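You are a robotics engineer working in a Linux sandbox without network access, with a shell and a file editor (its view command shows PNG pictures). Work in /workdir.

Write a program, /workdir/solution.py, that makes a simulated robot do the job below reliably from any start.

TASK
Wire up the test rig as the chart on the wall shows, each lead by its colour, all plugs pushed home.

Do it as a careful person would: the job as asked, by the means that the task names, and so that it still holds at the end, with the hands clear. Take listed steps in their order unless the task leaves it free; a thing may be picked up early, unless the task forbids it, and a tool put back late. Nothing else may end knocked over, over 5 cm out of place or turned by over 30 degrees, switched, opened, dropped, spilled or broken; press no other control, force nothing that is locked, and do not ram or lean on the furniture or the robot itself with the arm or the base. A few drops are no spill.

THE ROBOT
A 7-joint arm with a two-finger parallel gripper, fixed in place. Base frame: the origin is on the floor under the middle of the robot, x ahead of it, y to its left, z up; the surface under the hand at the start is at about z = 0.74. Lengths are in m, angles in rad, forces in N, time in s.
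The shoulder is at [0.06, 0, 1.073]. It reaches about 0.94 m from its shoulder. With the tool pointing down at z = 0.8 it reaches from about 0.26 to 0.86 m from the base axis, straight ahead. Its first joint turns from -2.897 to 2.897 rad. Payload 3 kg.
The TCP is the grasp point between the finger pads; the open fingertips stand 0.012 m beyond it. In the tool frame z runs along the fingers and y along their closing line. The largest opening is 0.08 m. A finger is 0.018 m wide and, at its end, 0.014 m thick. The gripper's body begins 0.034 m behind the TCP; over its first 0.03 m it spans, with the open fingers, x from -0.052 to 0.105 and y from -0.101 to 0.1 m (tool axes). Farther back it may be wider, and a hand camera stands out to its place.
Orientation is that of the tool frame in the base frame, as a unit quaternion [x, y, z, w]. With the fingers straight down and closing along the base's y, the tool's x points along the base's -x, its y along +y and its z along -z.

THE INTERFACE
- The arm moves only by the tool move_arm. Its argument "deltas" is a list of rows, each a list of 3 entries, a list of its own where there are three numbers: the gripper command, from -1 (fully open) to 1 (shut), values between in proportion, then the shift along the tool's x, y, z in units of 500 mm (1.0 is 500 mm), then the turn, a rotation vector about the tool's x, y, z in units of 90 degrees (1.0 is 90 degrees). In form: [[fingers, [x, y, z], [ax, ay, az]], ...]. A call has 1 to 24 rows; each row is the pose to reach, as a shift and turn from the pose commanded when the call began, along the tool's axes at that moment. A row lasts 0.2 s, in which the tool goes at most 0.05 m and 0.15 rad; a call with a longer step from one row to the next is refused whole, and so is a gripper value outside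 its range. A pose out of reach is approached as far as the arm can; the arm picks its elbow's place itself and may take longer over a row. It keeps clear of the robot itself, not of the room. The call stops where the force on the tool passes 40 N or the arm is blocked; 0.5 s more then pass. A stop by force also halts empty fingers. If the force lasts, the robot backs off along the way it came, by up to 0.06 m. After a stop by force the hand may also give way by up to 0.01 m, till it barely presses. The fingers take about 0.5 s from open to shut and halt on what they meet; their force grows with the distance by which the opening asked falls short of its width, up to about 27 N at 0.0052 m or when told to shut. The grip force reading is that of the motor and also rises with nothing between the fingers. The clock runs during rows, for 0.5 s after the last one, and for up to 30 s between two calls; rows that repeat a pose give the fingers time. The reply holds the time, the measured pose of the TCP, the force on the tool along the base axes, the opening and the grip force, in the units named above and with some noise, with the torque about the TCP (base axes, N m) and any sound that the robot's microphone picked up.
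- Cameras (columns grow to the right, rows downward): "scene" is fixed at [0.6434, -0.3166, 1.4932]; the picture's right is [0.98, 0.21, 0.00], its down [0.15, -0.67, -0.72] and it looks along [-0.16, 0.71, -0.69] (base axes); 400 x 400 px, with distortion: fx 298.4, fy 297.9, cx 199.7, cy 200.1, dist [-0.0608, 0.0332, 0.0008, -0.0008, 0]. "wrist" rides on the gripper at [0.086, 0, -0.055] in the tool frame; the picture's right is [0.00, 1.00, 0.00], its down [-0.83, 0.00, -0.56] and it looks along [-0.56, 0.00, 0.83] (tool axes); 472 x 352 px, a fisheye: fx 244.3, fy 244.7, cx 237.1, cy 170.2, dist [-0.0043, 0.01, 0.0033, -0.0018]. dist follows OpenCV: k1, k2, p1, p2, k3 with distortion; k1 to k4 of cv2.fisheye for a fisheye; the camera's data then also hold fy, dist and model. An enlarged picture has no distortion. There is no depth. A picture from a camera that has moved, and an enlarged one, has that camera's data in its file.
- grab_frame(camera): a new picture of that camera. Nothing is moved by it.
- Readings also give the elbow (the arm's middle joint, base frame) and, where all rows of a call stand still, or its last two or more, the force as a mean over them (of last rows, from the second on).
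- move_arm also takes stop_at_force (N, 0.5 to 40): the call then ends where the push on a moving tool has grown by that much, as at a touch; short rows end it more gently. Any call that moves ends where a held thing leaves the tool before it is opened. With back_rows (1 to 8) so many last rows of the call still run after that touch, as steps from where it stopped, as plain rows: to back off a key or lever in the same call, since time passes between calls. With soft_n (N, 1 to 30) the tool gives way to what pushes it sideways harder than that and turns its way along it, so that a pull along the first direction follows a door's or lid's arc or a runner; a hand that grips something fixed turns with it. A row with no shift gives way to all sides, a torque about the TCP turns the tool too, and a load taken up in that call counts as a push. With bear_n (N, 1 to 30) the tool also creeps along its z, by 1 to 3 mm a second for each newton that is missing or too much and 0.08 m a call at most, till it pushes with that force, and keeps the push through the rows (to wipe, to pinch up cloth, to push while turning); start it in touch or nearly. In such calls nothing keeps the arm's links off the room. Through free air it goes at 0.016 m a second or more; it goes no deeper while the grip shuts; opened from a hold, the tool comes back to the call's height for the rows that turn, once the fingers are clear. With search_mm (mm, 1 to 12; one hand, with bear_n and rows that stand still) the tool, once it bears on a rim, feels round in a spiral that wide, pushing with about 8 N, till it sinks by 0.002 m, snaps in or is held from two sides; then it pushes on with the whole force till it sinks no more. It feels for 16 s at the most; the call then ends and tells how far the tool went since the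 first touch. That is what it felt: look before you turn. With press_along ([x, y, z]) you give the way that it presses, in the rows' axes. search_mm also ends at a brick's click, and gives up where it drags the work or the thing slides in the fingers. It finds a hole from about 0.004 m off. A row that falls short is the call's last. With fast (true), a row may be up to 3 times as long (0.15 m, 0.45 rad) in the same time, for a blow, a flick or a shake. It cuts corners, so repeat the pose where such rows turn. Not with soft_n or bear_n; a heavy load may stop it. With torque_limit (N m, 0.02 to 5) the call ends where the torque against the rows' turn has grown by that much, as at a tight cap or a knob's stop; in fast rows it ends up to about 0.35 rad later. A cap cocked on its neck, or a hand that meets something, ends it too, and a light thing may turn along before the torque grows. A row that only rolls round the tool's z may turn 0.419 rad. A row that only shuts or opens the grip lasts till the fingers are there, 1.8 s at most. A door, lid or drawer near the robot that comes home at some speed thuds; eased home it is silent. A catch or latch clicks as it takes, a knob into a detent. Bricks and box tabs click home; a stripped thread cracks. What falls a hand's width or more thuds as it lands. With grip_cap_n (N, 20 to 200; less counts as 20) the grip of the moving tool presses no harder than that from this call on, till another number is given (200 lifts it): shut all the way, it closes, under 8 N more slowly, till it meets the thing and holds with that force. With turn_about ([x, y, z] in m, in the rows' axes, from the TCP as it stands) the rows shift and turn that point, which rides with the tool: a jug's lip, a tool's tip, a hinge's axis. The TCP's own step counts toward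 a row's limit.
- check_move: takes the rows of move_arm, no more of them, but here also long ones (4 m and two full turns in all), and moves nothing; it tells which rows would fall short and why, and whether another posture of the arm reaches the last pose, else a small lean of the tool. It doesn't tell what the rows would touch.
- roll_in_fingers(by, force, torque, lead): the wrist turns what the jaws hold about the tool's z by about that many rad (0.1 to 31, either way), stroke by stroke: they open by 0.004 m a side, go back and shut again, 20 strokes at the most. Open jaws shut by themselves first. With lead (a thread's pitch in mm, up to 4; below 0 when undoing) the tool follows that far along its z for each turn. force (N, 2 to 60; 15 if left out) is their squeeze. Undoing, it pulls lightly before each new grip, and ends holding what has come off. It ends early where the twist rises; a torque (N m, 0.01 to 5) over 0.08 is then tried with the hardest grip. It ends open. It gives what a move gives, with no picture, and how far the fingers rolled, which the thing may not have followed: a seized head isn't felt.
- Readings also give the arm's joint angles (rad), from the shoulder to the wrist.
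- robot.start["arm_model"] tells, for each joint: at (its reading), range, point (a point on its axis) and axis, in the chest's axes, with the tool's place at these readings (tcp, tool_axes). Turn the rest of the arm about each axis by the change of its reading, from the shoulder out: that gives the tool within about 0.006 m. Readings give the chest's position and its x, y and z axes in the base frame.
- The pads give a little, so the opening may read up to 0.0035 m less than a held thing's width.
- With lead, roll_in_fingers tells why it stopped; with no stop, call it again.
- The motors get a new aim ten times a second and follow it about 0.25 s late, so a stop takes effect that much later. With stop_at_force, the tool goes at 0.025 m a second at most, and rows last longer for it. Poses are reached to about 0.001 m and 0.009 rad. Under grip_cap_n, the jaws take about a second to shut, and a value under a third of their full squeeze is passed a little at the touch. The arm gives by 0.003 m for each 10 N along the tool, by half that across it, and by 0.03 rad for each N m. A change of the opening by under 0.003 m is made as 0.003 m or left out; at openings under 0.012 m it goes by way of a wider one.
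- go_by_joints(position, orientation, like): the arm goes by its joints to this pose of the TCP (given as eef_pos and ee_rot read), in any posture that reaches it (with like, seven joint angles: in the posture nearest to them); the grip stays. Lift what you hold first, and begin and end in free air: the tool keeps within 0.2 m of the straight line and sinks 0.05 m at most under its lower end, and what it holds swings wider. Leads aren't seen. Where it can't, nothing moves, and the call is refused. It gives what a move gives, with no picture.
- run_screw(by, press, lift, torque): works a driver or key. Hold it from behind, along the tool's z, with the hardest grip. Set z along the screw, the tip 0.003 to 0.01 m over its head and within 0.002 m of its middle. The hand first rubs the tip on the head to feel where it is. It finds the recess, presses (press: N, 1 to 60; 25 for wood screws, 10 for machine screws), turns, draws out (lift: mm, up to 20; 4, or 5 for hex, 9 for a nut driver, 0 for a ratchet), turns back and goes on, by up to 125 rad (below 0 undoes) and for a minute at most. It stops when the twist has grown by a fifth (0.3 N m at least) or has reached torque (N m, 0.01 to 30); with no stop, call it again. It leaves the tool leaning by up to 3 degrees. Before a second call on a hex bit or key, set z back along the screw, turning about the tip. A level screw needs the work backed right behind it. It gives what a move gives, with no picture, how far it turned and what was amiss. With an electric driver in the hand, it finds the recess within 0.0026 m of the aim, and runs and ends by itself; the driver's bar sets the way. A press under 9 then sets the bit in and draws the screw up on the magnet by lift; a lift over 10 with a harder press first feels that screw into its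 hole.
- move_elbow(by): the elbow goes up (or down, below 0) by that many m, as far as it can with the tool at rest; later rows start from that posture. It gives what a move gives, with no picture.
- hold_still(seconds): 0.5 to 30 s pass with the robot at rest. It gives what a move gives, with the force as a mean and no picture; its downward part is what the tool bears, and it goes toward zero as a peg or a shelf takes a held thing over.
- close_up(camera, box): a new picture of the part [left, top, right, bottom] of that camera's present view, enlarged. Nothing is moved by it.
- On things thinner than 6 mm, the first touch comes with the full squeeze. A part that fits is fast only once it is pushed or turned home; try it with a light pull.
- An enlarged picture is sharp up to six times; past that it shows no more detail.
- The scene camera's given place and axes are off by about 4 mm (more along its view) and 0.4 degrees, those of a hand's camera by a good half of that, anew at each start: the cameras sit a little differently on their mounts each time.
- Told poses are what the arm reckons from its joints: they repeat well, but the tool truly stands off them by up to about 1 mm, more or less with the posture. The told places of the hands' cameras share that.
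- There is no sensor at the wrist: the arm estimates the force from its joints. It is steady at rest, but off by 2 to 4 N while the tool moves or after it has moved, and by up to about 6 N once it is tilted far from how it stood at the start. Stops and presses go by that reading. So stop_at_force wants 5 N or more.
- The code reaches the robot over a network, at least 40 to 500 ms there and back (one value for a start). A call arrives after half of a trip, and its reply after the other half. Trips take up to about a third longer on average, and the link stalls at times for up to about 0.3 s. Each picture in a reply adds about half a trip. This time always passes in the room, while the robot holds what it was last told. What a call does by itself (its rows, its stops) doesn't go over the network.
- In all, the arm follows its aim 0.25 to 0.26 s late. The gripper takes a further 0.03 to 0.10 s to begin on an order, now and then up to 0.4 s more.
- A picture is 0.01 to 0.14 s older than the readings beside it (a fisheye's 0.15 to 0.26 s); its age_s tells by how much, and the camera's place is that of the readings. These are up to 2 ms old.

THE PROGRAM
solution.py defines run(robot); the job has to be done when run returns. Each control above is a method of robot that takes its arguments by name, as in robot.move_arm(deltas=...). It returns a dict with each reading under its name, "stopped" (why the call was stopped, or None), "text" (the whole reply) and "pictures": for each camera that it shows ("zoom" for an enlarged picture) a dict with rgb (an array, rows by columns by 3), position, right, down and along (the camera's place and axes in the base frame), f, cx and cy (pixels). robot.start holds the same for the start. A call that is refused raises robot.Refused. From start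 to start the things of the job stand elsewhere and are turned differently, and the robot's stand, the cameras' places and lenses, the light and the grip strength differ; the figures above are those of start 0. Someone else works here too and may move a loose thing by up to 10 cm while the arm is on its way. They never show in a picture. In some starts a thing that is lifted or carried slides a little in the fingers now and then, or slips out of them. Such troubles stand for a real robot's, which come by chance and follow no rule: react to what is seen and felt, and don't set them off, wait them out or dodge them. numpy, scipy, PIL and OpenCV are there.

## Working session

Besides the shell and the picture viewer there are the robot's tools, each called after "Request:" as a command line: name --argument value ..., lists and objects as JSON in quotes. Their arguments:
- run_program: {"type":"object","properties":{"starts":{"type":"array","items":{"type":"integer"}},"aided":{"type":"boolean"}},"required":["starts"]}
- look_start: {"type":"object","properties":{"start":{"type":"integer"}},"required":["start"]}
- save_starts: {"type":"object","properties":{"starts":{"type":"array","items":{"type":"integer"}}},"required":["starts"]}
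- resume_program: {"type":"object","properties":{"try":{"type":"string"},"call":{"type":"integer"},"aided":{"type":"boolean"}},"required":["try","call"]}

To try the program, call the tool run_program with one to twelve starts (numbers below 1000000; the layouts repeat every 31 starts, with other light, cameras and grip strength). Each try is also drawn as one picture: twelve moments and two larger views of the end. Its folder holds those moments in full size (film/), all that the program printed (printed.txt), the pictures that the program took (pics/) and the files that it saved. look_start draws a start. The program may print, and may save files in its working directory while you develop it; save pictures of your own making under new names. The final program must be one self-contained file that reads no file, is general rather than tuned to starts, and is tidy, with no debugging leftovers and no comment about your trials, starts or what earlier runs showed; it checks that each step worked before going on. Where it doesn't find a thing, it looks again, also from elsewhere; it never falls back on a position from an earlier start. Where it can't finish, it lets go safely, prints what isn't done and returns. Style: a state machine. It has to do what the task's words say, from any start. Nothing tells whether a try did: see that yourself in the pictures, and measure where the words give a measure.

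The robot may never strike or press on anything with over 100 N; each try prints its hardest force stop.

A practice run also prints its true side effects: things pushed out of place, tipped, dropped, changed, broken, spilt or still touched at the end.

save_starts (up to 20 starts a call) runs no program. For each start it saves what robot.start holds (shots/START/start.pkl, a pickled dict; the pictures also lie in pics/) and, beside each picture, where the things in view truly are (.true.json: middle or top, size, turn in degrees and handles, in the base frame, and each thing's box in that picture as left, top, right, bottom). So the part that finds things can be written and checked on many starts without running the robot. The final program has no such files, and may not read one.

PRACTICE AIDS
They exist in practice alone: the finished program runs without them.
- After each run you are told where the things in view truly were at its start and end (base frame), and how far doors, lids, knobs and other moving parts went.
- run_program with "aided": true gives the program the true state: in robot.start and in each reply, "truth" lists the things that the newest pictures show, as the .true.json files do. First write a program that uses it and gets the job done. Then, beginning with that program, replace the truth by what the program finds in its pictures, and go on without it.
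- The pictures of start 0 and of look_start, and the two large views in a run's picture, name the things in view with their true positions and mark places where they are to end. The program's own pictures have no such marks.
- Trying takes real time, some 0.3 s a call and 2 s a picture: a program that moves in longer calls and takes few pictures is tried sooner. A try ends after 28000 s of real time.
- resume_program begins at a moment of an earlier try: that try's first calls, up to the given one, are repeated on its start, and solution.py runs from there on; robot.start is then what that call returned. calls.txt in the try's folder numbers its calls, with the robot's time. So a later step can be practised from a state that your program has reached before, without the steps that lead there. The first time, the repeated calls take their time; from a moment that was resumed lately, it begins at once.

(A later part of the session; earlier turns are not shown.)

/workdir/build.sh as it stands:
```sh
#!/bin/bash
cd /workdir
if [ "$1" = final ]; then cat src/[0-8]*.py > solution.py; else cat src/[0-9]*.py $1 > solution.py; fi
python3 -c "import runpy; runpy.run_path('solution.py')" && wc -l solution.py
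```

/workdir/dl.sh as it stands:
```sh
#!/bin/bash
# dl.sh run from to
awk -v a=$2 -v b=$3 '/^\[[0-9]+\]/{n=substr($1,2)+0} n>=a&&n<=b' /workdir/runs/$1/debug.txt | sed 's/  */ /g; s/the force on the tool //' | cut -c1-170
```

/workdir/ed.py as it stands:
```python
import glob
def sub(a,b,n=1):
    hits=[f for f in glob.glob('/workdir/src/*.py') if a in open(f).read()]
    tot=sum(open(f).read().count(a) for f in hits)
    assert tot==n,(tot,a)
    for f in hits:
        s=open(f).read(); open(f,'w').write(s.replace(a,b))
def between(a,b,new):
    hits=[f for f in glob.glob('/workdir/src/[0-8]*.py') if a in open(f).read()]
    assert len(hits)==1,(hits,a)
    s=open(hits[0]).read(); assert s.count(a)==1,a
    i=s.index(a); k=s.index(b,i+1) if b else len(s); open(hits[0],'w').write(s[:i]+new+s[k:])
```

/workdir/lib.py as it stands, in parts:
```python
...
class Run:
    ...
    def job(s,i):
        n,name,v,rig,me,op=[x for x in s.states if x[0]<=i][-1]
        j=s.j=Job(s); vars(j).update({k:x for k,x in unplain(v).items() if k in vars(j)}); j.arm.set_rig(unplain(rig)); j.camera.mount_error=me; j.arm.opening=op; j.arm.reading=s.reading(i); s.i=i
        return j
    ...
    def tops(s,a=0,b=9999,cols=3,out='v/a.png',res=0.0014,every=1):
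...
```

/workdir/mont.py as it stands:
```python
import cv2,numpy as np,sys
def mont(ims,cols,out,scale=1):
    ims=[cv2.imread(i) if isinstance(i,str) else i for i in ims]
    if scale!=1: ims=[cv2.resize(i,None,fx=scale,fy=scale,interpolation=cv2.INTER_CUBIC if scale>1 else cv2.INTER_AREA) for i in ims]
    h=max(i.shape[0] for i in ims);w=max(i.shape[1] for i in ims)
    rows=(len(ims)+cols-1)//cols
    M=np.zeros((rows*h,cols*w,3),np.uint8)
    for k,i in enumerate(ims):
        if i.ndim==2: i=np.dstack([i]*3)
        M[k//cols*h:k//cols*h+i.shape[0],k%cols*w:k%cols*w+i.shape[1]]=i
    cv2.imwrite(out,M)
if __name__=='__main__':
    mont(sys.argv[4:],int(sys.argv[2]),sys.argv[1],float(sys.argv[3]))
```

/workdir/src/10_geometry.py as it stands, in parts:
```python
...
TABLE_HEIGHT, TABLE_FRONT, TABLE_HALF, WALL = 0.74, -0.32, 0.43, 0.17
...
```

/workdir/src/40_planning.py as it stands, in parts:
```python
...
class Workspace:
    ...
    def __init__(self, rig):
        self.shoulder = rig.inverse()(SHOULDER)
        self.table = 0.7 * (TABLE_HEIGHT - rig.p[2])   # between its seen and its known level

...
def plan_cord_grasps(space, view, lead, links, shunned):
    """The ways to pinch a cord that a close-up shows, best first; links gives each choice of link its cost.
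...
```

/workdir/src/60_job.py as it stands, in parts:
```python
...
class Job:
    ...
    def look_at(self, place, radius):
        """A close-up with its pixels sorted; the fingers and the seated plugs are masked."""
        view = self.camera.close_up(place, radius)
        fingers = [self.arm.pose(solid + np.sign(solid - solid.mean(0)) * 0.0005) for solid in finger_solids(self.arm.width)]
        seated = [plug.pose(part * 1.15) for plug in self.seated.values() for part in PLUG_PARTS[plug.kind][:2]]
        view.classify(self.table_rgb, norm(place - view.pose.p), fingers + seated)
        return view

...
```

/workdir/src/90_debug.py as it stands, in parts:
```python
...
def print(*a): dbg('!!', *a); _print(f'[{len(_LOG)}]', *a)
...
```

Request:
run_program --starts '[32,34,43,44,46,47,52,54,55,57]'

```text
start 32: the program ran to its end; ended at 663 s after 512 calls; force stops 0; side effects: none; picture: runs/026_start32/film.png
truly, at the start (base frame, m): green lead middle [0.061, 0.534, 0.742]; green plug middle [0.129, 0.617, 0.745], turned -53.0 degrees; green plug middle [0.16, 0.575, 0.745], turned -53.0 degrees; purple lead middle [0.211, 0.611, 0.742]; purple plug middle [0.243, 0.717, 0.745], turned -40.0 degrees; purple plug middle [0.283, 0.684, 0.745], turned -40.0 degrees; orange lead middle [0.306, 0.468, 0.742]; orange plug middle [0.341, 0.567, 0.745], turned -29.0 degrees; orange plug middle [0.387, 0.541, 0.745], turned -29.0 degrees; red lead middle [0.368, 0.378, 0.742]; red plug middle [0.365, 0.485, 0.745], turned -12.0 degrees; red plug middle [0.416, 0.474, 0.745], turned -12.0 degrees; yellow lead middle [0.425, 0.409, 0.742]; yellow plug middle [0.466, 0.506, 0.745], turned -76.0 degrees; yellow plug middle [0.479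, 0.456, 0.745], turned -76.0 degrees; blue lead middle [0.521, 0.233, 0.742]
truly, at the end (base frame, m): green lead middle [0.281, 0.586, 0.751]; green plug middle [0.302, 0.706, 0.763], turned -45.0 degrees; green plug middle [0.401, 0.606, 0.763], turned -45.0 degrees; purple lead middle [0.19, 0.674, 0.752]; purple plug middle [0.229, 0.779, 0.763], turned -45.0 degrees; purple plug middle [0.274, 0.734, 0.763], turned -45.0 degrees; orange lead middle [0.432, 0.435, 0.752]; orange plug middle [0.457, 0.55, 0.763], turned -45.0 degrees; orange plug middle [0.554, 0.453, 0.763], turned -45.0 degrees; red lead middle [0.319, 0.545, 0.752]; red plug middle [0.351, 0.656, 0.763], turned -45.0 degrees; red plug middle [0.429, 0.578, 0.763], turned -45.0 degrees; yellow lead middle [0.505, 0.377, 0.751]; yellow plug middle [0.506, 0.501, 0.763], turned -45.0 degrees; yellow plug middle [0.582, 0.425, 0.763], turned -45.0 degrees; blue lead middle [0.623, 0.241, 0.751]
[392] blue lead: the fingers can't get at the plug
[512] All plugs are home.
t=663 real=1019 cpu=57 calls=512

start 34: the program ran to its end; ended at 649 s after 504 calls; force stops 0; side effects: none; picture: runs/026_start34/film.png
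truly, at the start (base frame, m): green lead middle [0.294, 0.45, 0.743]; green plug middle [0.384, 0.527, 0.745], turned -61.0 degrees; green plug middle [0.393, 0.46, 0.745], turned -60.0 degrees; purple lead middle [0.234, 0.427, 0.744]; purple plug middle [0.308, 0.505, 0.745], turned -57.0 degrees; purple plug middle [0.337, 0.461, 0.746], turned -59.0 degrees; orange lead middle [0.33, 0.306, 0.742]; orange plug middle [0.357, 0.409, 0.745], turned -29.0 degrees; orange plug middle [0.403, 0.384, 0.745], turned -29.0 degrees; red lead middle [0.422, 0.317, 0.742]; red plug middle [0.456, 0.416, 0.745], turned -31.0 degrees; red plug middle [0.501, 0.39, 0.745], turned -33.0 degrees; yellow lead middle [0.378, 0.173, 0.742]; yellow plug middle [0.437, 0.261, 0.745], turned -47.0 degrees; yellow plug middle [0.471, 0.224, 0.745], turned -47.0 degrees; blue lead middle [0.563, 0.091, 0.745]
truly, at the end (base frame, m): green lead middle [0.351, 0.445, 0.753]; green plug middle [0.373, 0.564, 0.763], turned -45.0 degrees; green plug middle [0.472, 0.465, 0.763], turned -45.0 degrees; purple lead middle [0.249, 0.542, 0.752]; purple plug middle [0.3, 0.638, 0.763], turned -45.0 degrees; purple plug middle [0.345, 0.592, 0.763], turned -45.0 degrees; orange lead middle [0.506, 0.29, 0.753]; orange plug middle [0.528, 0.408, 0.763], turned -45.0 degrees; orange plug middle [0.624, 0.312, 0.763], turned -45.0 degrees; red lead middle [0.389, 0.404, 0.751]; red plug middle [0.422, 0.514, 0.763], turned -45.0 degrees; red plug middle [0.5, 0.436, 0.763], turned -45.0 degrees; yellow lead middle [0.544, 0.249, 0.752]; yellow plug middle [0.576, 0.36, 0.763], turned -44.0 degrees; yellow plug middle [0.653, 0.283, 0.763], turned -45.0 degrees; blue lead middle [0.699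, 0.112, 0.753]
[504] All plugs are home.
t=649 real=1014 cpu=55 calls=504

start 43: the program ran to its end; ended at 620 s after 466 calls; force stops 0; side effects: none; picture: runs/026_start43/film.png
truly, at the start (base frame, m): green lead middle [0.226, 0.615, 0.742]; green plug middle [0.213, 0.722, 0.745], turned -7.0 degrees; green plug middle [0.265, 0.715, 0.745], turned -7.0 degrees; purple lead middle [0.25, 0.486, 0.742]; purple plug middle [0.291, 0.585, 0.745], turned -37.0 degrees; purple plug middle [0.333, 0.554, 0.745], turned -37.0 degrees; orange lead middle [0.325, 0.428, 0.742]; orange plug middle [0.376, 0.521, 0.745], turned -43.0 degrees; orange plug middle [0.414, 0.485, 0.745], turned -43.0 degrees; red lead middle [0.432, 0.456, 0.742]; red plug middle [0.497, 0.544, 0.745], turned -59.0 degrees; red plug middle [0.523, 0.5, 0.745], turned -59.0 degrees; yellow lead middle [0.456, 0.307, 0.742]; yellow plug middle [0.502, 0.403, 0.745], turned -40.0 degrees; yellow plug middle [0.542, 0.37, 0.745], turned -40.0 degrees; blue lead middle [0.547, 0.349, 0.742]
truly, at the end (base frame, m): green lead middle [0.351, 0.587, 0.751]; green plug middle [0.373, 0.705, 0.763], turned -45.0 degrees; green plug middle [0.472, 0.607, 0.763], turned -46.0 degrees; purple lead middle [0.248, 0.684, 0.752]; purple plug middle [0.3, 0.779, 0.763], turned -45.0 degrees; purple plug middle [0.345, 0.734, 0.763], turned -45.0 degrees; orange lead middle [0.506, 0.432, 0.752]; orange plug middle [0.528, 0.549, 0.763], turned -45.0 degrees; orange plug middle [0.624, 0.453, 0.763], turned -45.0 degrees; red lead middle [0.397, 0.539, 0.752]; red plug middle [0.422, 0.656, 0.763], turned -45.0 degrees; red plug middle [0.5, 0.578, 0.763],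 turned -45.0 degrees; yellow lead middle [0.544, 0.391, 0.751]; yellow plug middle [0.576, 0.501, 0.763], turned -45.0 degrees; yellow plug middle [0.653, 0.425, 0.763], turned -45.0 degrees; blue lead middle [0.717, 0.232, 0.753]
[466] All plugs are home.
t=620 real=993 cpu=50 calls=466

start 44: the program ran to its end; ended at 695 s after 480 calls; force stops 0; side effects: none; picture: runs/026_start44/film.png
truly, at the start (base frame, m): green lead middle [0.218, 0.61, 0.742]; green plug middle [0.277, 0.699, 0.745], turned -48.0 degrees; green plug middle [0.312, 0.661, 0.745], turned -48.0 degrees; purple lead middle [0.27, 0.457, 0.742]; purple plug middle [0.276, 0.561, 0.745], turned -11.0 degrees; purple plug middle [0.327, 0.551, 0.745], turned -11.0 degrees; orange lead middle [0.299, 0.376, 0.743]; orange plug middle [0.326, 0.48, 0.745], turned -29.0 degrees; orange plug middle [0.371, 0.454, 0.746], turned -29.0 degrees; red lead middle [0.361, 0.448, 0.742]; red plug middle [0.419, 0.538, 0.745], turned -47.0 degrees; red plug middle [0.454, 0.5, 0.745], turned -47.0 degrees; yellow lead middle [0.518, 0.316, 0.745]; yellow plug middle [0.542, 0.419, 0.745], turned -27.0 degrees; yellow plug middle [0.588, 0.395, 0.745], turned -27.0 degrees; blue lead middle [0.424, 0.283, 0.742]
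truly, at the end (base frame, m): green lead middle [0.317, 0.55, 0.753]; green plug middle [0.338, 0.67, 0.763], turned -45.0 degrees; green plug middle [0.437, 0.571, 0.763], turned -45.0 degrees; purple lead middle [0.206, 0.657, 0.752]; purple plug middle [0.264, 0.744, 0.763], turned -45.0 degrees; purple plug middle [0.31, 0.698, 0.763], turned -45.0 degrees; orange lead middle [0.471, 0.396, 0.751]; orange plug middle [0.493, 0.514, 0.763], turned -45.0 degrees; orange plug middle [0.589, 0.418, 0.763], turned -45.0 degrees; red lead middle [0.354, 0.51, 0.751]; red plug middle [0.387, 0.62, 0.763], turned -45.0 degrees; red plug middle [0.465, 0.542, 0.763], turned -45.0 degrees; yellow lead middle [0.509, 0.356, 0.753]; yellow plug middle [0.541, 0.466, 0.763], turned -45.0 degrees; yellow plug middle [0.617, 0.389, 0.763], turned -45.0 degrees; blue lead middle [0.657, 0.207, 0.753]
[480] All plugs are home.
t=695 real=1009 cpu=54 calls=480

start 46: the program ran to its end; ended at 772 s after 475 calls; force stops 0; side effects: none; picture: runs/026_start46/film.png
truly, at the start (base frame, m): green lead middle [0.055, 0.528, 0.742]; green plug middle [0.123, 0.612, 0.745], turned -53.0 degrees; green plug middle [0.154, 0.57, 0.745], turned -53.0 degrees; purple lead middle [0.206, 0.538, 0.742]; purple plug middle [0.268, 0.625, 0.745], turned -50.0 degrees; purple plug middle [0.302, 0.585, 0.745], turned -50.0 degrees; orange lead middle [0.265, 0.438, 0.744]; orange plug middle [0.309, 0.535, 0.745], turned -38.0 degrees; orange plug middle [0.348, 0.505, 0.746], turned -37.0 degrees; red lead middle [0.281, 0.419, 0.744]; red plug middle [0.376, 0.467, 0.745], turned -77.0 degrees; red plug middle [0.387, 0.416, 0.745], turned -75.0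 degrees; yellow lead middle [0.444, 0.381, 0.743]; yellow plug middle [0.457, 0.49, 0.745], turned -38.0 degrees; yellow plug middle [0.498, 0.458, 0.745], turned -38.0 degrees; blue lead middle [0.437, 0.272, 0.742]
truly, at the end (base frame, m): green lead middle [0.281, 0.586, 0.753]; green plug middle [0.302, 0.705, 0.763], turned -45.0 degrees; green plug middle [0.401, 0.606, 0.763], turned -45.0 degrees; purple lead middle [0.177, 0.684, 0.751]; purple plug middle [0.229, 0.779, 0.763], turned -45.0 degrees; purple plug middle [0.274, 0.734, 0.763], turned -45.0 degrees; orange lead middle [0.436, 0.432, 0.751]; orange plug middle [0.457, 0.549, 0.763], turned -45.0 degrees; orange plug middle [0.553, 0.453, 0.763], turned -45.0 degrees; red lead middle [0.319, 0.545, 0.751]; red plug middle [0.351, 0.656, 0.763], turned -45.0 degrees; red plug middle [0.429, 0.578, 0.763], turned -45.0 degrees; yellow lead middle [0.492, 0.381, 0.752]; yellow plug middle [0.506, 0.501, 0.763], turned -45.0 degrees; yellow plug middle [0.582, 0.425, 0.763], turned -45.0 degrees; blue lead middle [0.623, 0.242, 0.752]
[475] All plugs are home.
t=772 real=1087 cpu=51 calls=475

start 47: the program ran to its end; ended at 720 s after 472 calls; force stops 0; side effects: none; picture: runs/026_start47/film.png
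truly, at the start (base frame, m): green lead middle [0.326, 0.579, 0.742]; green plug middle [0.408, 0.648, 0.745], turned -64.0 degrees; green plug middle [0.431, 0.602, 0.745], turned -64.0 degrees; purple lead middle [0.336, 0.417, 0.742]; purple plug middle [0.378, 0.516, 0.745], turned -37.0 degrees; purple plug middle [0.419, 0.484, 0.745], turned -37.0 degrees; orange lead middle [0.521, 0.359, 0.742]; orange plug middle [0.545, 0.452, 0.745], turned -12.0 degrees; orange plug middle [0.596, 0.442, 0.745], turned -12.0 degrees; red lead middle [0.531, 0.281, 0.742]; red plug middle [0.576, 0.377, 0.745], turned -39.0 degrees; red plug middle [0.617, 0.345, 0.745], turned -39.0 degrees; yellow lead middle [0.623, 0.277, 0.742]; yellow plug middle [0.651, 0.382, 0.745], turned -34.0 degrees; yellow plug middle [0.693, 0.352, 0.745], turned -35.0 degrees; blue lead middle [0.632, 0.108, 0.742]
truly, at the end (base frame, m): green lead middle [0.458, 0.48, 0.755]; green plug middle [0.479, 0.599, 0.763], turned -45.0 degrees; green plug middle [0.578, 0.5, 0.763], turned -45.0 degrees; purple lead middle [0.343, 0.416, 0.742]; purple plug middle [0.411, 0.496, 0.745], turned -51.0 degrees; purple plug middle [0.419, 0.484, 0.745], turned -37.0 degrees; orange lead middle [0.603, 0.338, 0.753]; orange plug middle [0.634, 0.443, 0.763], turned -45.0 degrees; orange plug middle [0.73, 0.347, 0.763], turned -45.0 degrees; red lead middle [0.531, 0.281, 0.742]; red plug middle [0.576, 0.377, 0.745], turned -39.0 degrees; red plug middle [0.617, 0.345, 0.745], turned -39.0 degrees; yellow lead middle [0.656, 0.28, 0.751]; yellow plug middle [0.682, 0.395, 0.763], turned -45.0 degrees; yellow plug middle [0.759, 0.319, 0.763], turned -45.0 degrees; blue lead middle [0.632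, 0.108, 0.742]
he cord
[159] white lead: the fingers can't get at the cord's middle
[161] white lead: the fingers can't get at the cord
[167] red lead: the fingers can't get at the cord's middle
[169] red lead: the fingers can't get at the cord
[175] blue lead: the fingers can't get at the cord's middle
[177] blue lead: the fingers can't get at the cord
[183] red lead: the fingers can't get at the cord's middle
[185] red lead: the fingers can't get at the cord
[191] purple lead: the fingers can't get at the cord's middle
[193] purple lead: the fingers can't get at the cord
[199] white lead: the fingers can't get at the cord's middle
[201] white lead: the fingers can't get at the cord
[207] green lead: the fingers can't get at the cord's middle
[209] green lead: the fingers can't get at the cord
[215] blue lead: the fingers can't get at the cord's middle
[217] blue lead: the fingers can't get at the cord
[223] blue lead: the fingers can't get at the cord's middle
[225] blue lead: the fingers can't get at the cord
[231] purple lead: the fingers can't get at the cord's middle
[233] purple lead: the fingers can't get at the cord
[239] white lead: the fingers can't get at the cord's middle
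[241] white lead: the fingers can't get at the cord
[247] red lead: the fingers can't get at the cord's middle
[249] red lead: the fingers can't get at the cord
[255] green lead: the fingers can't get at the cord's middle
[257] green lead: the fingers can't get at the cord
[263] red lead: the fingers can't get at the cord's middle
[265] red lead: the fingers can't get at the cord
[271] purple lead: the fingers can't get at the cord's middle
[273] purple lead: the fingers can't get at the cord
[279] blue lead: the fingers can't get at the cord's middle
[281] blue lead: the fingers can't get at the cord
[287] red lead: the fingers can't get at the cord's middle
[289] red lead: the fingers can't get at the cord
[449] white lead: the fingers can't get at the cord's middle
[451] white lead: the fingers can't get at the cord
[457] blue lead: the fingers can't get at the cord's middle
[459] blue lead: the fingers can't get at the cord
[472] Not done: purple plug into socket 1 from the left; purple plug into socket 2 from the left; red plug into socket 4 from the left; red plug into socket 6 from the left; white plug into socket 11 from the left; blue plug into socket 12 from the left; white plug into socket 13 from the left; blue plug into socket 14 from the left.
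t=720 real=987 cpu=117 calls=472

start 52: the program ran to its end; ended at 634 s after 500 calls; force stops 0; side effects: none; picture: runs/026_start52/film.png
truly, at the start (base frame, m): green lead middle [0.245, 0.341, 0.742]; green plug middle [0.287, 0.44, 0.745], turned -37.0 degrees; green plug middle [0.33, 0.408, 0.746], turned -38.0 degrees; purple lead middle [0.322, 0.392, 0.757]; purple plug middle [0.338, 0.483, 0.745], turned -14.0 degrees; purple plug middle [0.388, 0.47, 0.745], turned -14.0 degrees; orange lead middle [0.501, 0.328, 0.742]; orange plug middle [0.573, 0.407, 0.745], turned -57.0 degrees; orange plug middle [0.602, 0.364, 0.745], turned -57.0 degrees; red lead middle [0.398, 0.263, 0.743]; red plug middle [0.453, 0.354, 0.745], turned -45.0 degrees; red plug middle [0.49, 0.317, 0.746], turned -45.0 degrees; yellow lead middle [0.477, 0.219, 0.742]; yellow plug middle [0.54, 0.305, 0.745], turned -51.0 degrees; yellow plug middle [0.573, 0.265, 0.745], turned -51.0 degrees; blue lead middle [0.644, 0.088, 0.746]
truly, at the end (base frame, m): green lead middle [0.423, 0.444, 0.752]; green plug middle [0.444, 0.564, 0.763], turned -45.0 degrees; green plug middle [0.543, 0.465, 0.763], turned -45.0 degrees; purple lead middle [0.314, 0.562, 0.765]; purple plug middle [0.37, 0.638, 0.763], turned -45.0 degrees; purple plug middle [0.416, 0.592, 0.763], turned -45.0 degrees; orange lead middle [0.577, 0.29, 0.751]; orange plug middle [0.599, 0.408, 0.763], turned -45.0 degrees; orange plug middle [0.695, 0.312, 0.763], turned -45.0 degrees; red lead middle [0.461, 0.404, 0.751]; red plug middle [0.493, 0.514, 0.763], turned -45.0 degrees; red plug middle [0.571, 0.436, 0.763], turned -45.0 degrees; yellow lead middle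 [0.614, 0.25, 0.752]; yellow plug middle [0.647, 0.36, 0.763], turned -45.0 degrees; yellow plug middle [0.723, 0.283, 0.763], turned -45.0 degrees; blue lead middle [0.757, 0.108, 0.754]
[351] white lead: the plug didn't come up in good order
[500] All plugs are home.
t=634 real=1056 cpu=59 calls=500

start 54: the program ran to its end; ended at 614 s after 487 calls; force stops 0; side effects: none; picture: runs/026_start54/film.png
truly, at the start (base frame, m): green lead middle [0.118, 0.394, 0.742]; green plug middle [0.148, 0.499, 0.746], turned -28.0 degrees; green plug middle [0.195, 0.47, 0.745], turned -32.0 degrees; purple lead middle [0.137, 0.485, 0.742]; purple plug middle [0.213, 0.56, 0.745], turned -59.0 degrees; purple plug middle [0.24, 0.516, 0.745], turned -59.0 degrees; orange lead middle [0.298, 0.452, 0.742]; orange plug middle [0.375, 0.527, 0.745], turned -60.0 degrees; orange plug middle [0.401, 0.481, 0.745], turned -60.0 degrees; red lead middle [0.373, 0.299, 0.744]; red plug middle [0.388, 0.408, 0.745], turned -20.0 degrees; red plug middle [0.414, 0.388, 0.746], turned -6.0 degrees; yellow lead middle [0.448, 0.3, 0.744]; yellow plug middle [0.52, 0.377, 0.745], turned -59.0 degrees; yellow plug middle [0.55, 0.335, 0.745], turned -58.0 degrees; blue lead middle [0.516, 0.206, 0.742]
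truly, at the end (base frame, m): green lead middle [0.281, 0.515, 0.753]; green plug middle [0.302, 0.635, 0.763], turned -45.0 degrees; green plug middle [0.401, 0.536, 0.763], turned -45.0 degrees; purple lead middle [0.178, 0.614, 0.752]; purple plug middle [0.229, 0.708, 0.763], turned -45.0 degrees; purple plug middle [0.274, 0.663, 0.763], turned -45.0 degrees; orange lead middle [0.435, 0.361, 0.753]; orange plug middle [0.457, 0.479, 0.763], turned -45.0 degrees; orange plug middle [0.554, 0.383, 0.763], turned -45.0 degrees; red lead middle [0.319, 0.474, 0.751]; red plug middle [0.351, 0.585, 0.763], turned -45.0 degrees; red plug middle [0.429, 0.507, 0.763], turned -45.0 degrees; yellow lead middle [0.469, 0.324, 0.752]; yellow plug middle [0.506, 0.43, 0.763], turned -45.0 degrees; yellow plug middle [0.582, 0.354, 0.763], turned -45.0 degrees; blue lead middle [0.623, 0.171, 0.752]
[487] All plugs are home.
t=614 real=1031 cpu=51 calls=487

start 55: the program ran to its end; ended at 873 s after 584 calls; force stops 0; side effects: none; picture: runs/026_start55/film.png
truly, at the start (base frame, m): green lead middle [0.277, 0.479, 0.742]; green plug middle [0.318, 0.578, 0.745], turned -37.0 degrees; green plug middle [0.36, 0.547, 0.745], turned -37.0 degrees; purple lead middle [0.318, 0.417, 0.742]; purple plug middle [0.383, 0.502, 0.745], turned -52.0 degrees; purple plug middle [0.415, 0.461, 0.745], turned -52.0 degrees; orange lead middle [0.437, 0.275, 0.742]; orange plug middle [0.445, 0.382, 0.745], turned -19.0 degrees; orange plug middle [0.494, 0.365, 0.745], turned -19.0 degrees; red lead middle [0.56, 0.244, 0.744]; red plug middle [0.57, 0.353, 0.745], turned -17.0 degrees; red plug middle [0.612, 0.332, 0.745], turned -14.0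 degrees; yellow lead middle [0.606, 0.196, 0.743]; yellow plug middle [0.664, 0.276, 0.746], turned -55.0 degrees; yellow plug middle [0.703, 0.252, 0.745], turned -50.0 degrees; blue lead middle [0.639, 0.122, 0.743]
truly, at the end (base frame, m): green lead middle [0.423, 0.445, 0.751]; green plug middle [0.444, 0.564, 0.763], turned -45.0 degrees; green plug middle [0.543, 0.465, 0.763], turned -45.0 degrees; purple lead middle [0.319, 0.543, 0.752]; purple plug middle [0.37, 0.638, 0.763], turned -45.0 degrees; purple plug middle [0.416, 0.592, 0.763], turned -45.0 degrees; orange lead middle [0.577, 0.29, 0.752]; orange plug middle [0.599, 0.408, 0.763], turned -45.0 degrees; orange plug middle [0.695, 0.312, 0.763], turned -45.0 degrees; red lead middle [0.545, 0.402, 0.756]; red plug middle [0.493, 0.513, 0.763], turned -41.0 degrees; red plug middle [0.57, 0.436, 0.763], turned -48.0 degrees; yellow lead middle [0.643, 0.317, 0.757]; yellow plug middle [0.647, 0.36, 0.763], turned -45.0 degrees; yellow plug middle [0.723, 0.284, 0.763], turned -46.0 degrees; blue lead middle [0.772, 0.094, 0.752]
[224] red lead: the fingers can't get at the plug
[250] red lead: the fingers can't get at the plug
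[284] red lead: the fingers didn't get the plug alone
[463] yellow lead: the fingers can't get at the plug
[584] All plugs are home.
t=873 real=1394 cpu=64 calls=584

start 57: the program ran to its end; ended at 591 s after 531 calls; force stops 0; side effects: none; picture: runs/026_start57/film.png
truly, at the start (base frame, m): green lead middle [0.2, 0.528, 0.742]; green plug middle [0.287, 0.592, 0.745], turned -67.0 degrees; green plug middle [0.303, 0.552, 0.745], turned -62.0 degrees; purple lead middle [0.282, 0.437, 0.743]; purple plug middle [0.357, 0.513, 0.746], turned -58.0 degrees; purple plug middle [0.385, 0.47, 0.745], turned -59.0 degrees; orange lead middle [0.374, 0.53, 0.742]; orange plug middle [0.47, 0.579, 0.745], turned -77.0 degrees; orange plug middle [0.48, 0.528, 0.745], turned -78.0 degrees; red lead middle [0.505, 0.379, 0.742]; red plug middle [0.522, 0.484, 0.745], turned -23.0 degrees; red plug middle [0.57, 0.463, 0.745], turned -23.0 degrees; yellow lead middle [0.578, 0.314, 0.742]; yellow plug middle [0.662, 0.38, 0.745], turned -66.0 degrees; yellow plug middle [0.683, 0.333, 0.745], turned -66.0 degrees; blue lead middle [0.567, 0.213, 0.742]
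truly, at the end (base frame, m): green lead middle [0.2, 0.528, 0.742]; green plug middle [0.287, 0.592, 0.745], turned -67.0 degrees; green plug middle [0.303, 0.552, 0.745], turned -62.0 degrees; purple lead middle [0.318, 0.614, 0.754]; purple plug middle [0.37, 0.708, 0.763], turned -45.0 degrees; purple plug middle [0.416, 0.663, 0.763], turned -45.0 degrees; orange lead middle [0.374, 0.533, 0.742]; orange plug middle [0.47, 0.579, 0.745], turned -77.0 degrees; orange plug middle [0.48, 0.528, 0.745], turned -78.0 degrees; red lead middle [0.46, 0.475, 0.753]; red plug middle [0.493, 0.585, 0.763], turned -45.0 degrees; red plug middle [0.57, 0.507, 0.763], turned -45.0 degrees; yellow lead middle [0.614, 0.321, 0.752]; yellow plug middle [0.647, 0.43, 0.763], turned -45.0 degrees; yellow plug middle [0.723, 0.354, 0.763], turned -45.0 degrees; blue lead middle [0.567, 0.213, 0.742]
reen lead: the fingers can't get at the cord's middle
[259] green lead: the fingers can't get at the cord
[265] white lead: the fingers can't get at the cord's middle
[267] white lead: the fingers can't get at the cord
[273] blue lead: the fingers can't get at the cord's middle
[275] blue lead: the fingers can't get at the cord
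[281] green lead: the fingers can't get at the cord's middle
[283] green lead: the fingers can't get at the cord
[344] orange lead: the fingers can't get at the cord's middle
[346] orange lead: the fingers can't get at the cord
[352] orange lead: the fingers can't get at the cord's middle
[354] orange lead: the fingers can't get at the cord
[360] red lead: the fingers can't get at the cord's middle
[362] red lead: the fingers can't get at the cord
[368] orange lead: the fingers can't get at the cord's middle
[370] orange lead: the fingers can't get at the cord
[376] red lead: the fingers can't get at the cord's middle
[378] red lead: the fingers can't get at the cord
[384] orange lead: the fingers can't get at the cord's middle
[386] orange lead: the fingers can't get at the cord
[392] white lead: the fingers can't get at the cord's middle
[394] white lead: the fingers can't get at the cord
[404] blue lead: the fingers can't get at the plug
[406] blue lead: the fingers can't get at the cord's middle
[408] blue lead: the fingers can't get at the cord
[418] blue lead: the fingers can't get at the plug
[420] blue lead: the fingers can't get at the cord's middle
[422] blue lead: the fingers can't get at the cord
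[428] orange lead: the fingers can't get at the cord's middle
[430] orange lead: the fingers can't get at the cord
[436] orange lead: the fingers can't get at the cord's middle
[438] orange lead: the fingers can't get at the cord
[444] orange lead: the fingers can't get at the cord's middle
[446] orange lead: the fingers can't get at the cord
[452] orange lead: the fingers can't get at the cord's middle
[454] orange lead: the fingers can't get at the cord
[460] red lead: the fingers can't get at the cord's middle
[462] red lead: the fingers can't get at the cord
[531] Not done: green plug into socket 3 from the left; green plug into socket 5 from the left; orange plug into socket 7 from the left; orange plug into socket 9 from the left; white plug into socket 11 from the left; blue plug into socket 12 from the left; white plug into socket 13 from the left; blue plug into socket 14 from the left.
t=591 real=905 cpu=121 calls=531
```

```bash
cd /workdir && for d in runs/026_*; do echo $d $(grep "   rig" $d/debug.txt | tail -1); done; ./dl.sh 026_start55 500 600 | grep "fit\|verify" | tail -18;  ./dl.sh 026_start52 340 352; rm -f v/a.png; python3 - <<'E'
from lib import *
r=Run('026_start55'); r.tops(0,600,4,res=0.0022)
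E
```

```text
runs/026_start32 rig [485. 531.9 739.2] [45. 0. 0.]
runs/026_start34 rig [556.1 392.2 739.7] [45. 0. 0.]
runs/026_start43 rig [555.6 532.3 739.6] [44.9 0. 0. ]
runs/026_start44 rig [519.9 496.9 739.3] [44.9 0. 0. ]
runs/026_start46 rig [484.4 533. 740.1] [45.1 0. 0. ]
runs/026_start47 rig [661.7 426.6 740.6] [45. 0. 0.]
runs/026_start52 rig [626.7 391.5 740.4] [45.1 0. 0. ]
runs/026_start54 rig [484.8 462.2 739.2] [45. 0. 0.]
runs/026_start55 rig [625.8 390.9 739.5] [45. 0. 0.]
runs/026_start57 rig [625.5 461.7 740.9] [44.9 0. 0. ]
 fit 543 orange [-204.4 -68.8 42.1] [-93.4 -1.1 -0.2] m=0.92 d [ 0.7 0.8 -0. ] [-0.1 -1. 0. ]
 fit 546 orange [ -38.8 -105.3 23.8] [-0. 0.6 0.1] m=0.81 d [ 0. -0.5 0.1] [-0. 0.5 0. ]
 fit 555 orange [ -11.8 -104.9 23. ] [-0. 0. 0.] m=0.79 d [0.2 0.1 0. ] [-0. 0. 0.]
[555] t=839 verify
 fit 557 blue [ -11.8 -354.9 23. ] [-0. 0. -0.] m=0.86 d [0.2 0.1 0. ] [-0. 0. -0.]
 fit 559 white [ -11.9 -314.8 23. ] [-0. -0. 0.] m=0.84 d [ 0.1 0.2 -0. ] [-0. -0. 0.]
 fit 561 blue [ -11.8 -251. 23. ] [0. 0.1 0. ] m=0.85 d [ 0.2 -1. 0. ] [0. 0.1 0. ]
 fit 563 white [ -11.6 -185.4 23. ] [-0. -0. 0.] m=0.84 d [ 0.4 -0.4 -0. ] [-0. -0. 0.]
 fit 565 yellow [ -12.3 -144.6 23. ] [-0.2 -0.1 0. ] m=0.80 d [-0.3 0.4 -0. ] [-0.2 -0.1 0. ]
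 fit 567 orange [ -11.5 -105. 23. ] [-0. 0. 0.] m=0.81 d [ 0.5 -0. 0. ] [-0. 0. 0.]
 fit 569 yellow [-11.2 -36.7 23. ] [-0. 0. 0.] m=0.77 d [0.8 0.3 0. ] [-0. 0. 0.]
 fit 571 orange [-11.2 31. 23. ] [-0. -0. -0.] m=0.84 d [0.8 0. 0. ] [-0. -0. -0.]
 fit 573 red [-12.2 71.4 23. ] [-0.3 -0. 0. ] m=0.79 d [-0.2 0.4 0. ] [-0.3 -0. 0. ]
 fit 575 green [-11.6 111.3 23. ] [-0.1 0. 0. ] m=0.74 d [0.4 0.3 0. ] [-0.1 0. 0. ]
 fit 577 red [-12.3 179.8 23. ] [ 0.3 -0. -0. ] m=0.69 d [-0.3 -1.2 0. ] [ 0.3 -0. -0. ]
 fit 579 green [-11.8 250.9 23. ] [ 0. -0. -0.] m=0.93 d [ 0.2 -0.1 -0. ] [ 0. -0. -0.]
 fit 581 purple [-11.2 290.9 23. ] [ 0. 0. -0.] m=0.71 d [ 0.8 -0.1 0. ] [ 0. 0. -0.]
 fit 583 purple [-11.7 355.4 23. ] [-0.1 -0. 0. ] m=0.93 d [ 0.3 0.4 -0. ] [-0.1 -0. 0. ]
[343] t=448 grip
 fit 345 white [-179.5 -265.8 4.6] [-16.9 0.4 -2.8] m=0.89 d [ 1.3 -0.5 0. ] [-0.4 -0.1 0. ]
 hold [ 2.8 0. -10.4] [ 0. -5.5 0. ] w 0.0124
[350] t=457 lift
 mv 351 [-202.9 -257.8 52.1] [-16. 6.1 -0.4] F [-0.2 -0.1 -0.6] w 0.0 stopped in row 4: the held thing left the tool; the commanded pose is []
!! white lead: the plug didn't come up in good order
 hold [ 2.8 0. -10.4] [ 0. -5.5 0. ] w 0.0
[351] t=458 set_down
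```

View /workdir/v/a.png

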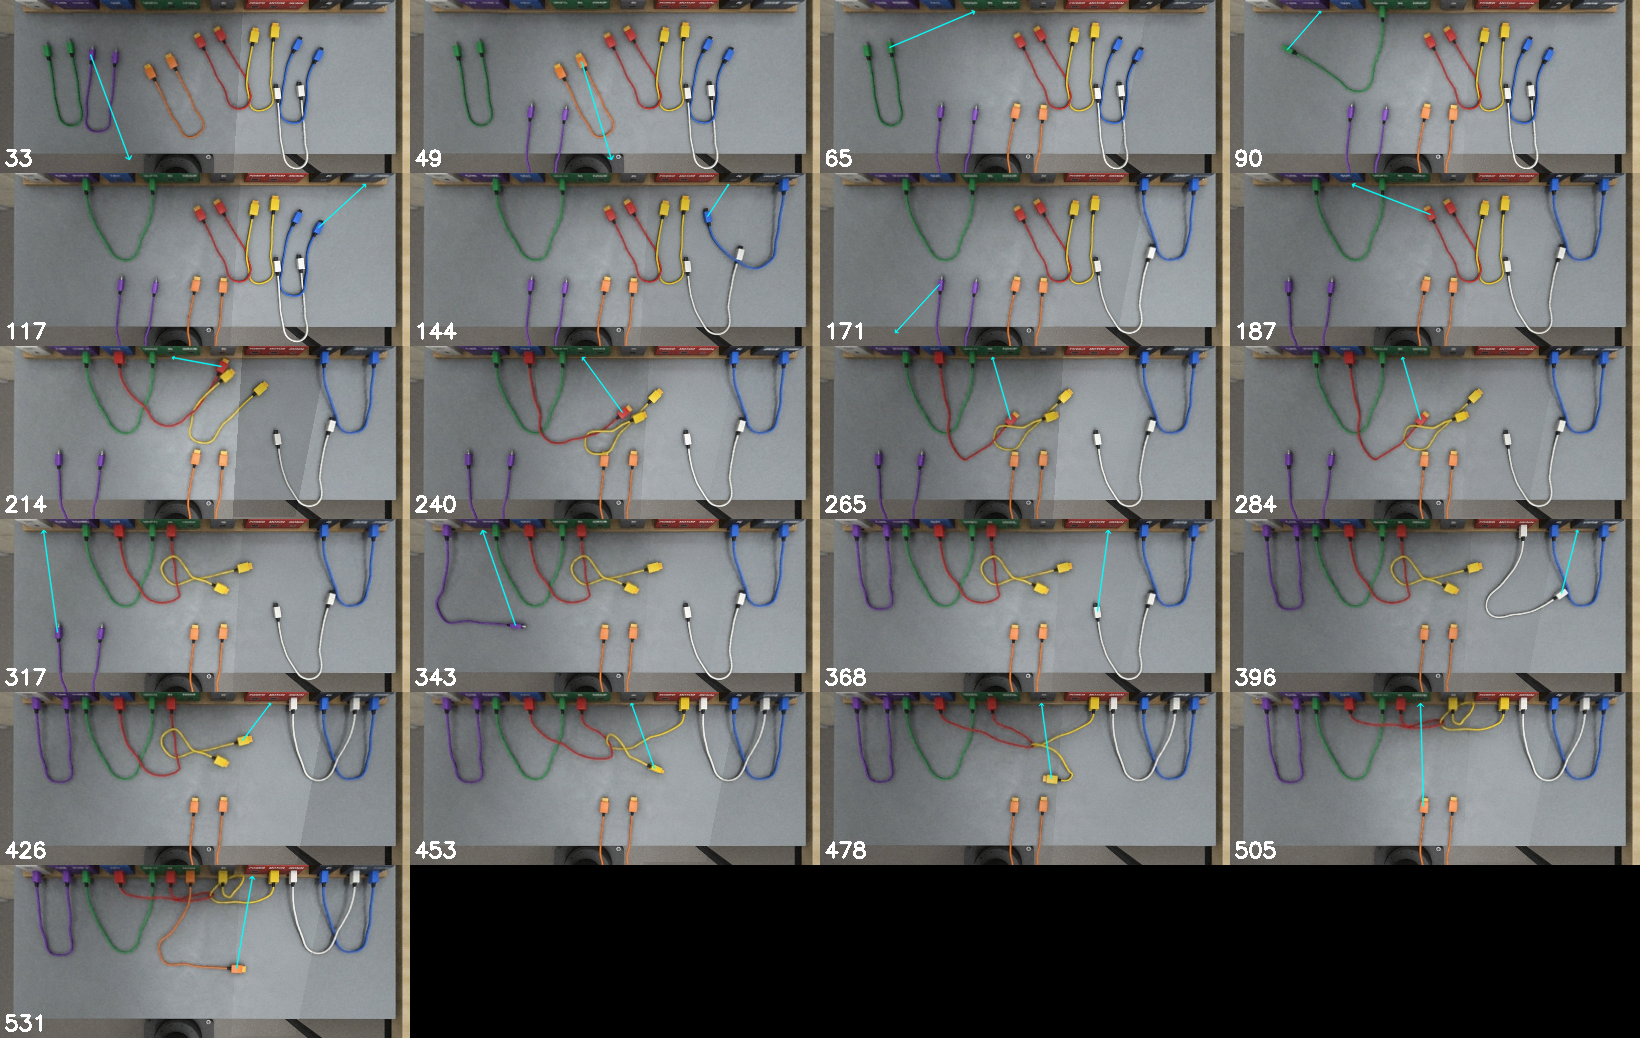

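```bash
cd /workdir && python3 - <<'E'
from ed import *
sub('''self.table = 0.7 * (TABLE_HEIGHT - rig.p[2])   # between its seen and its known level''','''self.table = 0.7 * max(TABLE_HEIGHT - rig.p[2], 0)   # how far it may lie above where it was seen''')
E
python3 - <<'E'
from lib import *
for name in ('026_start47','026_start57'):
    r=Run(name); n=[x[0] for x in r.states if x[1]=='take_cord'][0]; j=r.job(n); lead=j.lead
    links={k:0 for k in range(13,20)}; place=np.r_[lead.cord[list(links)].mean(0),0]
    print(name,len(plan_cord_grasps(j.arm.space,j.look_at(place,0.07),lead,links,[])))
E
./build.sh
```

```text
026_start47 10
026_start57 9
1692 solution.py
```

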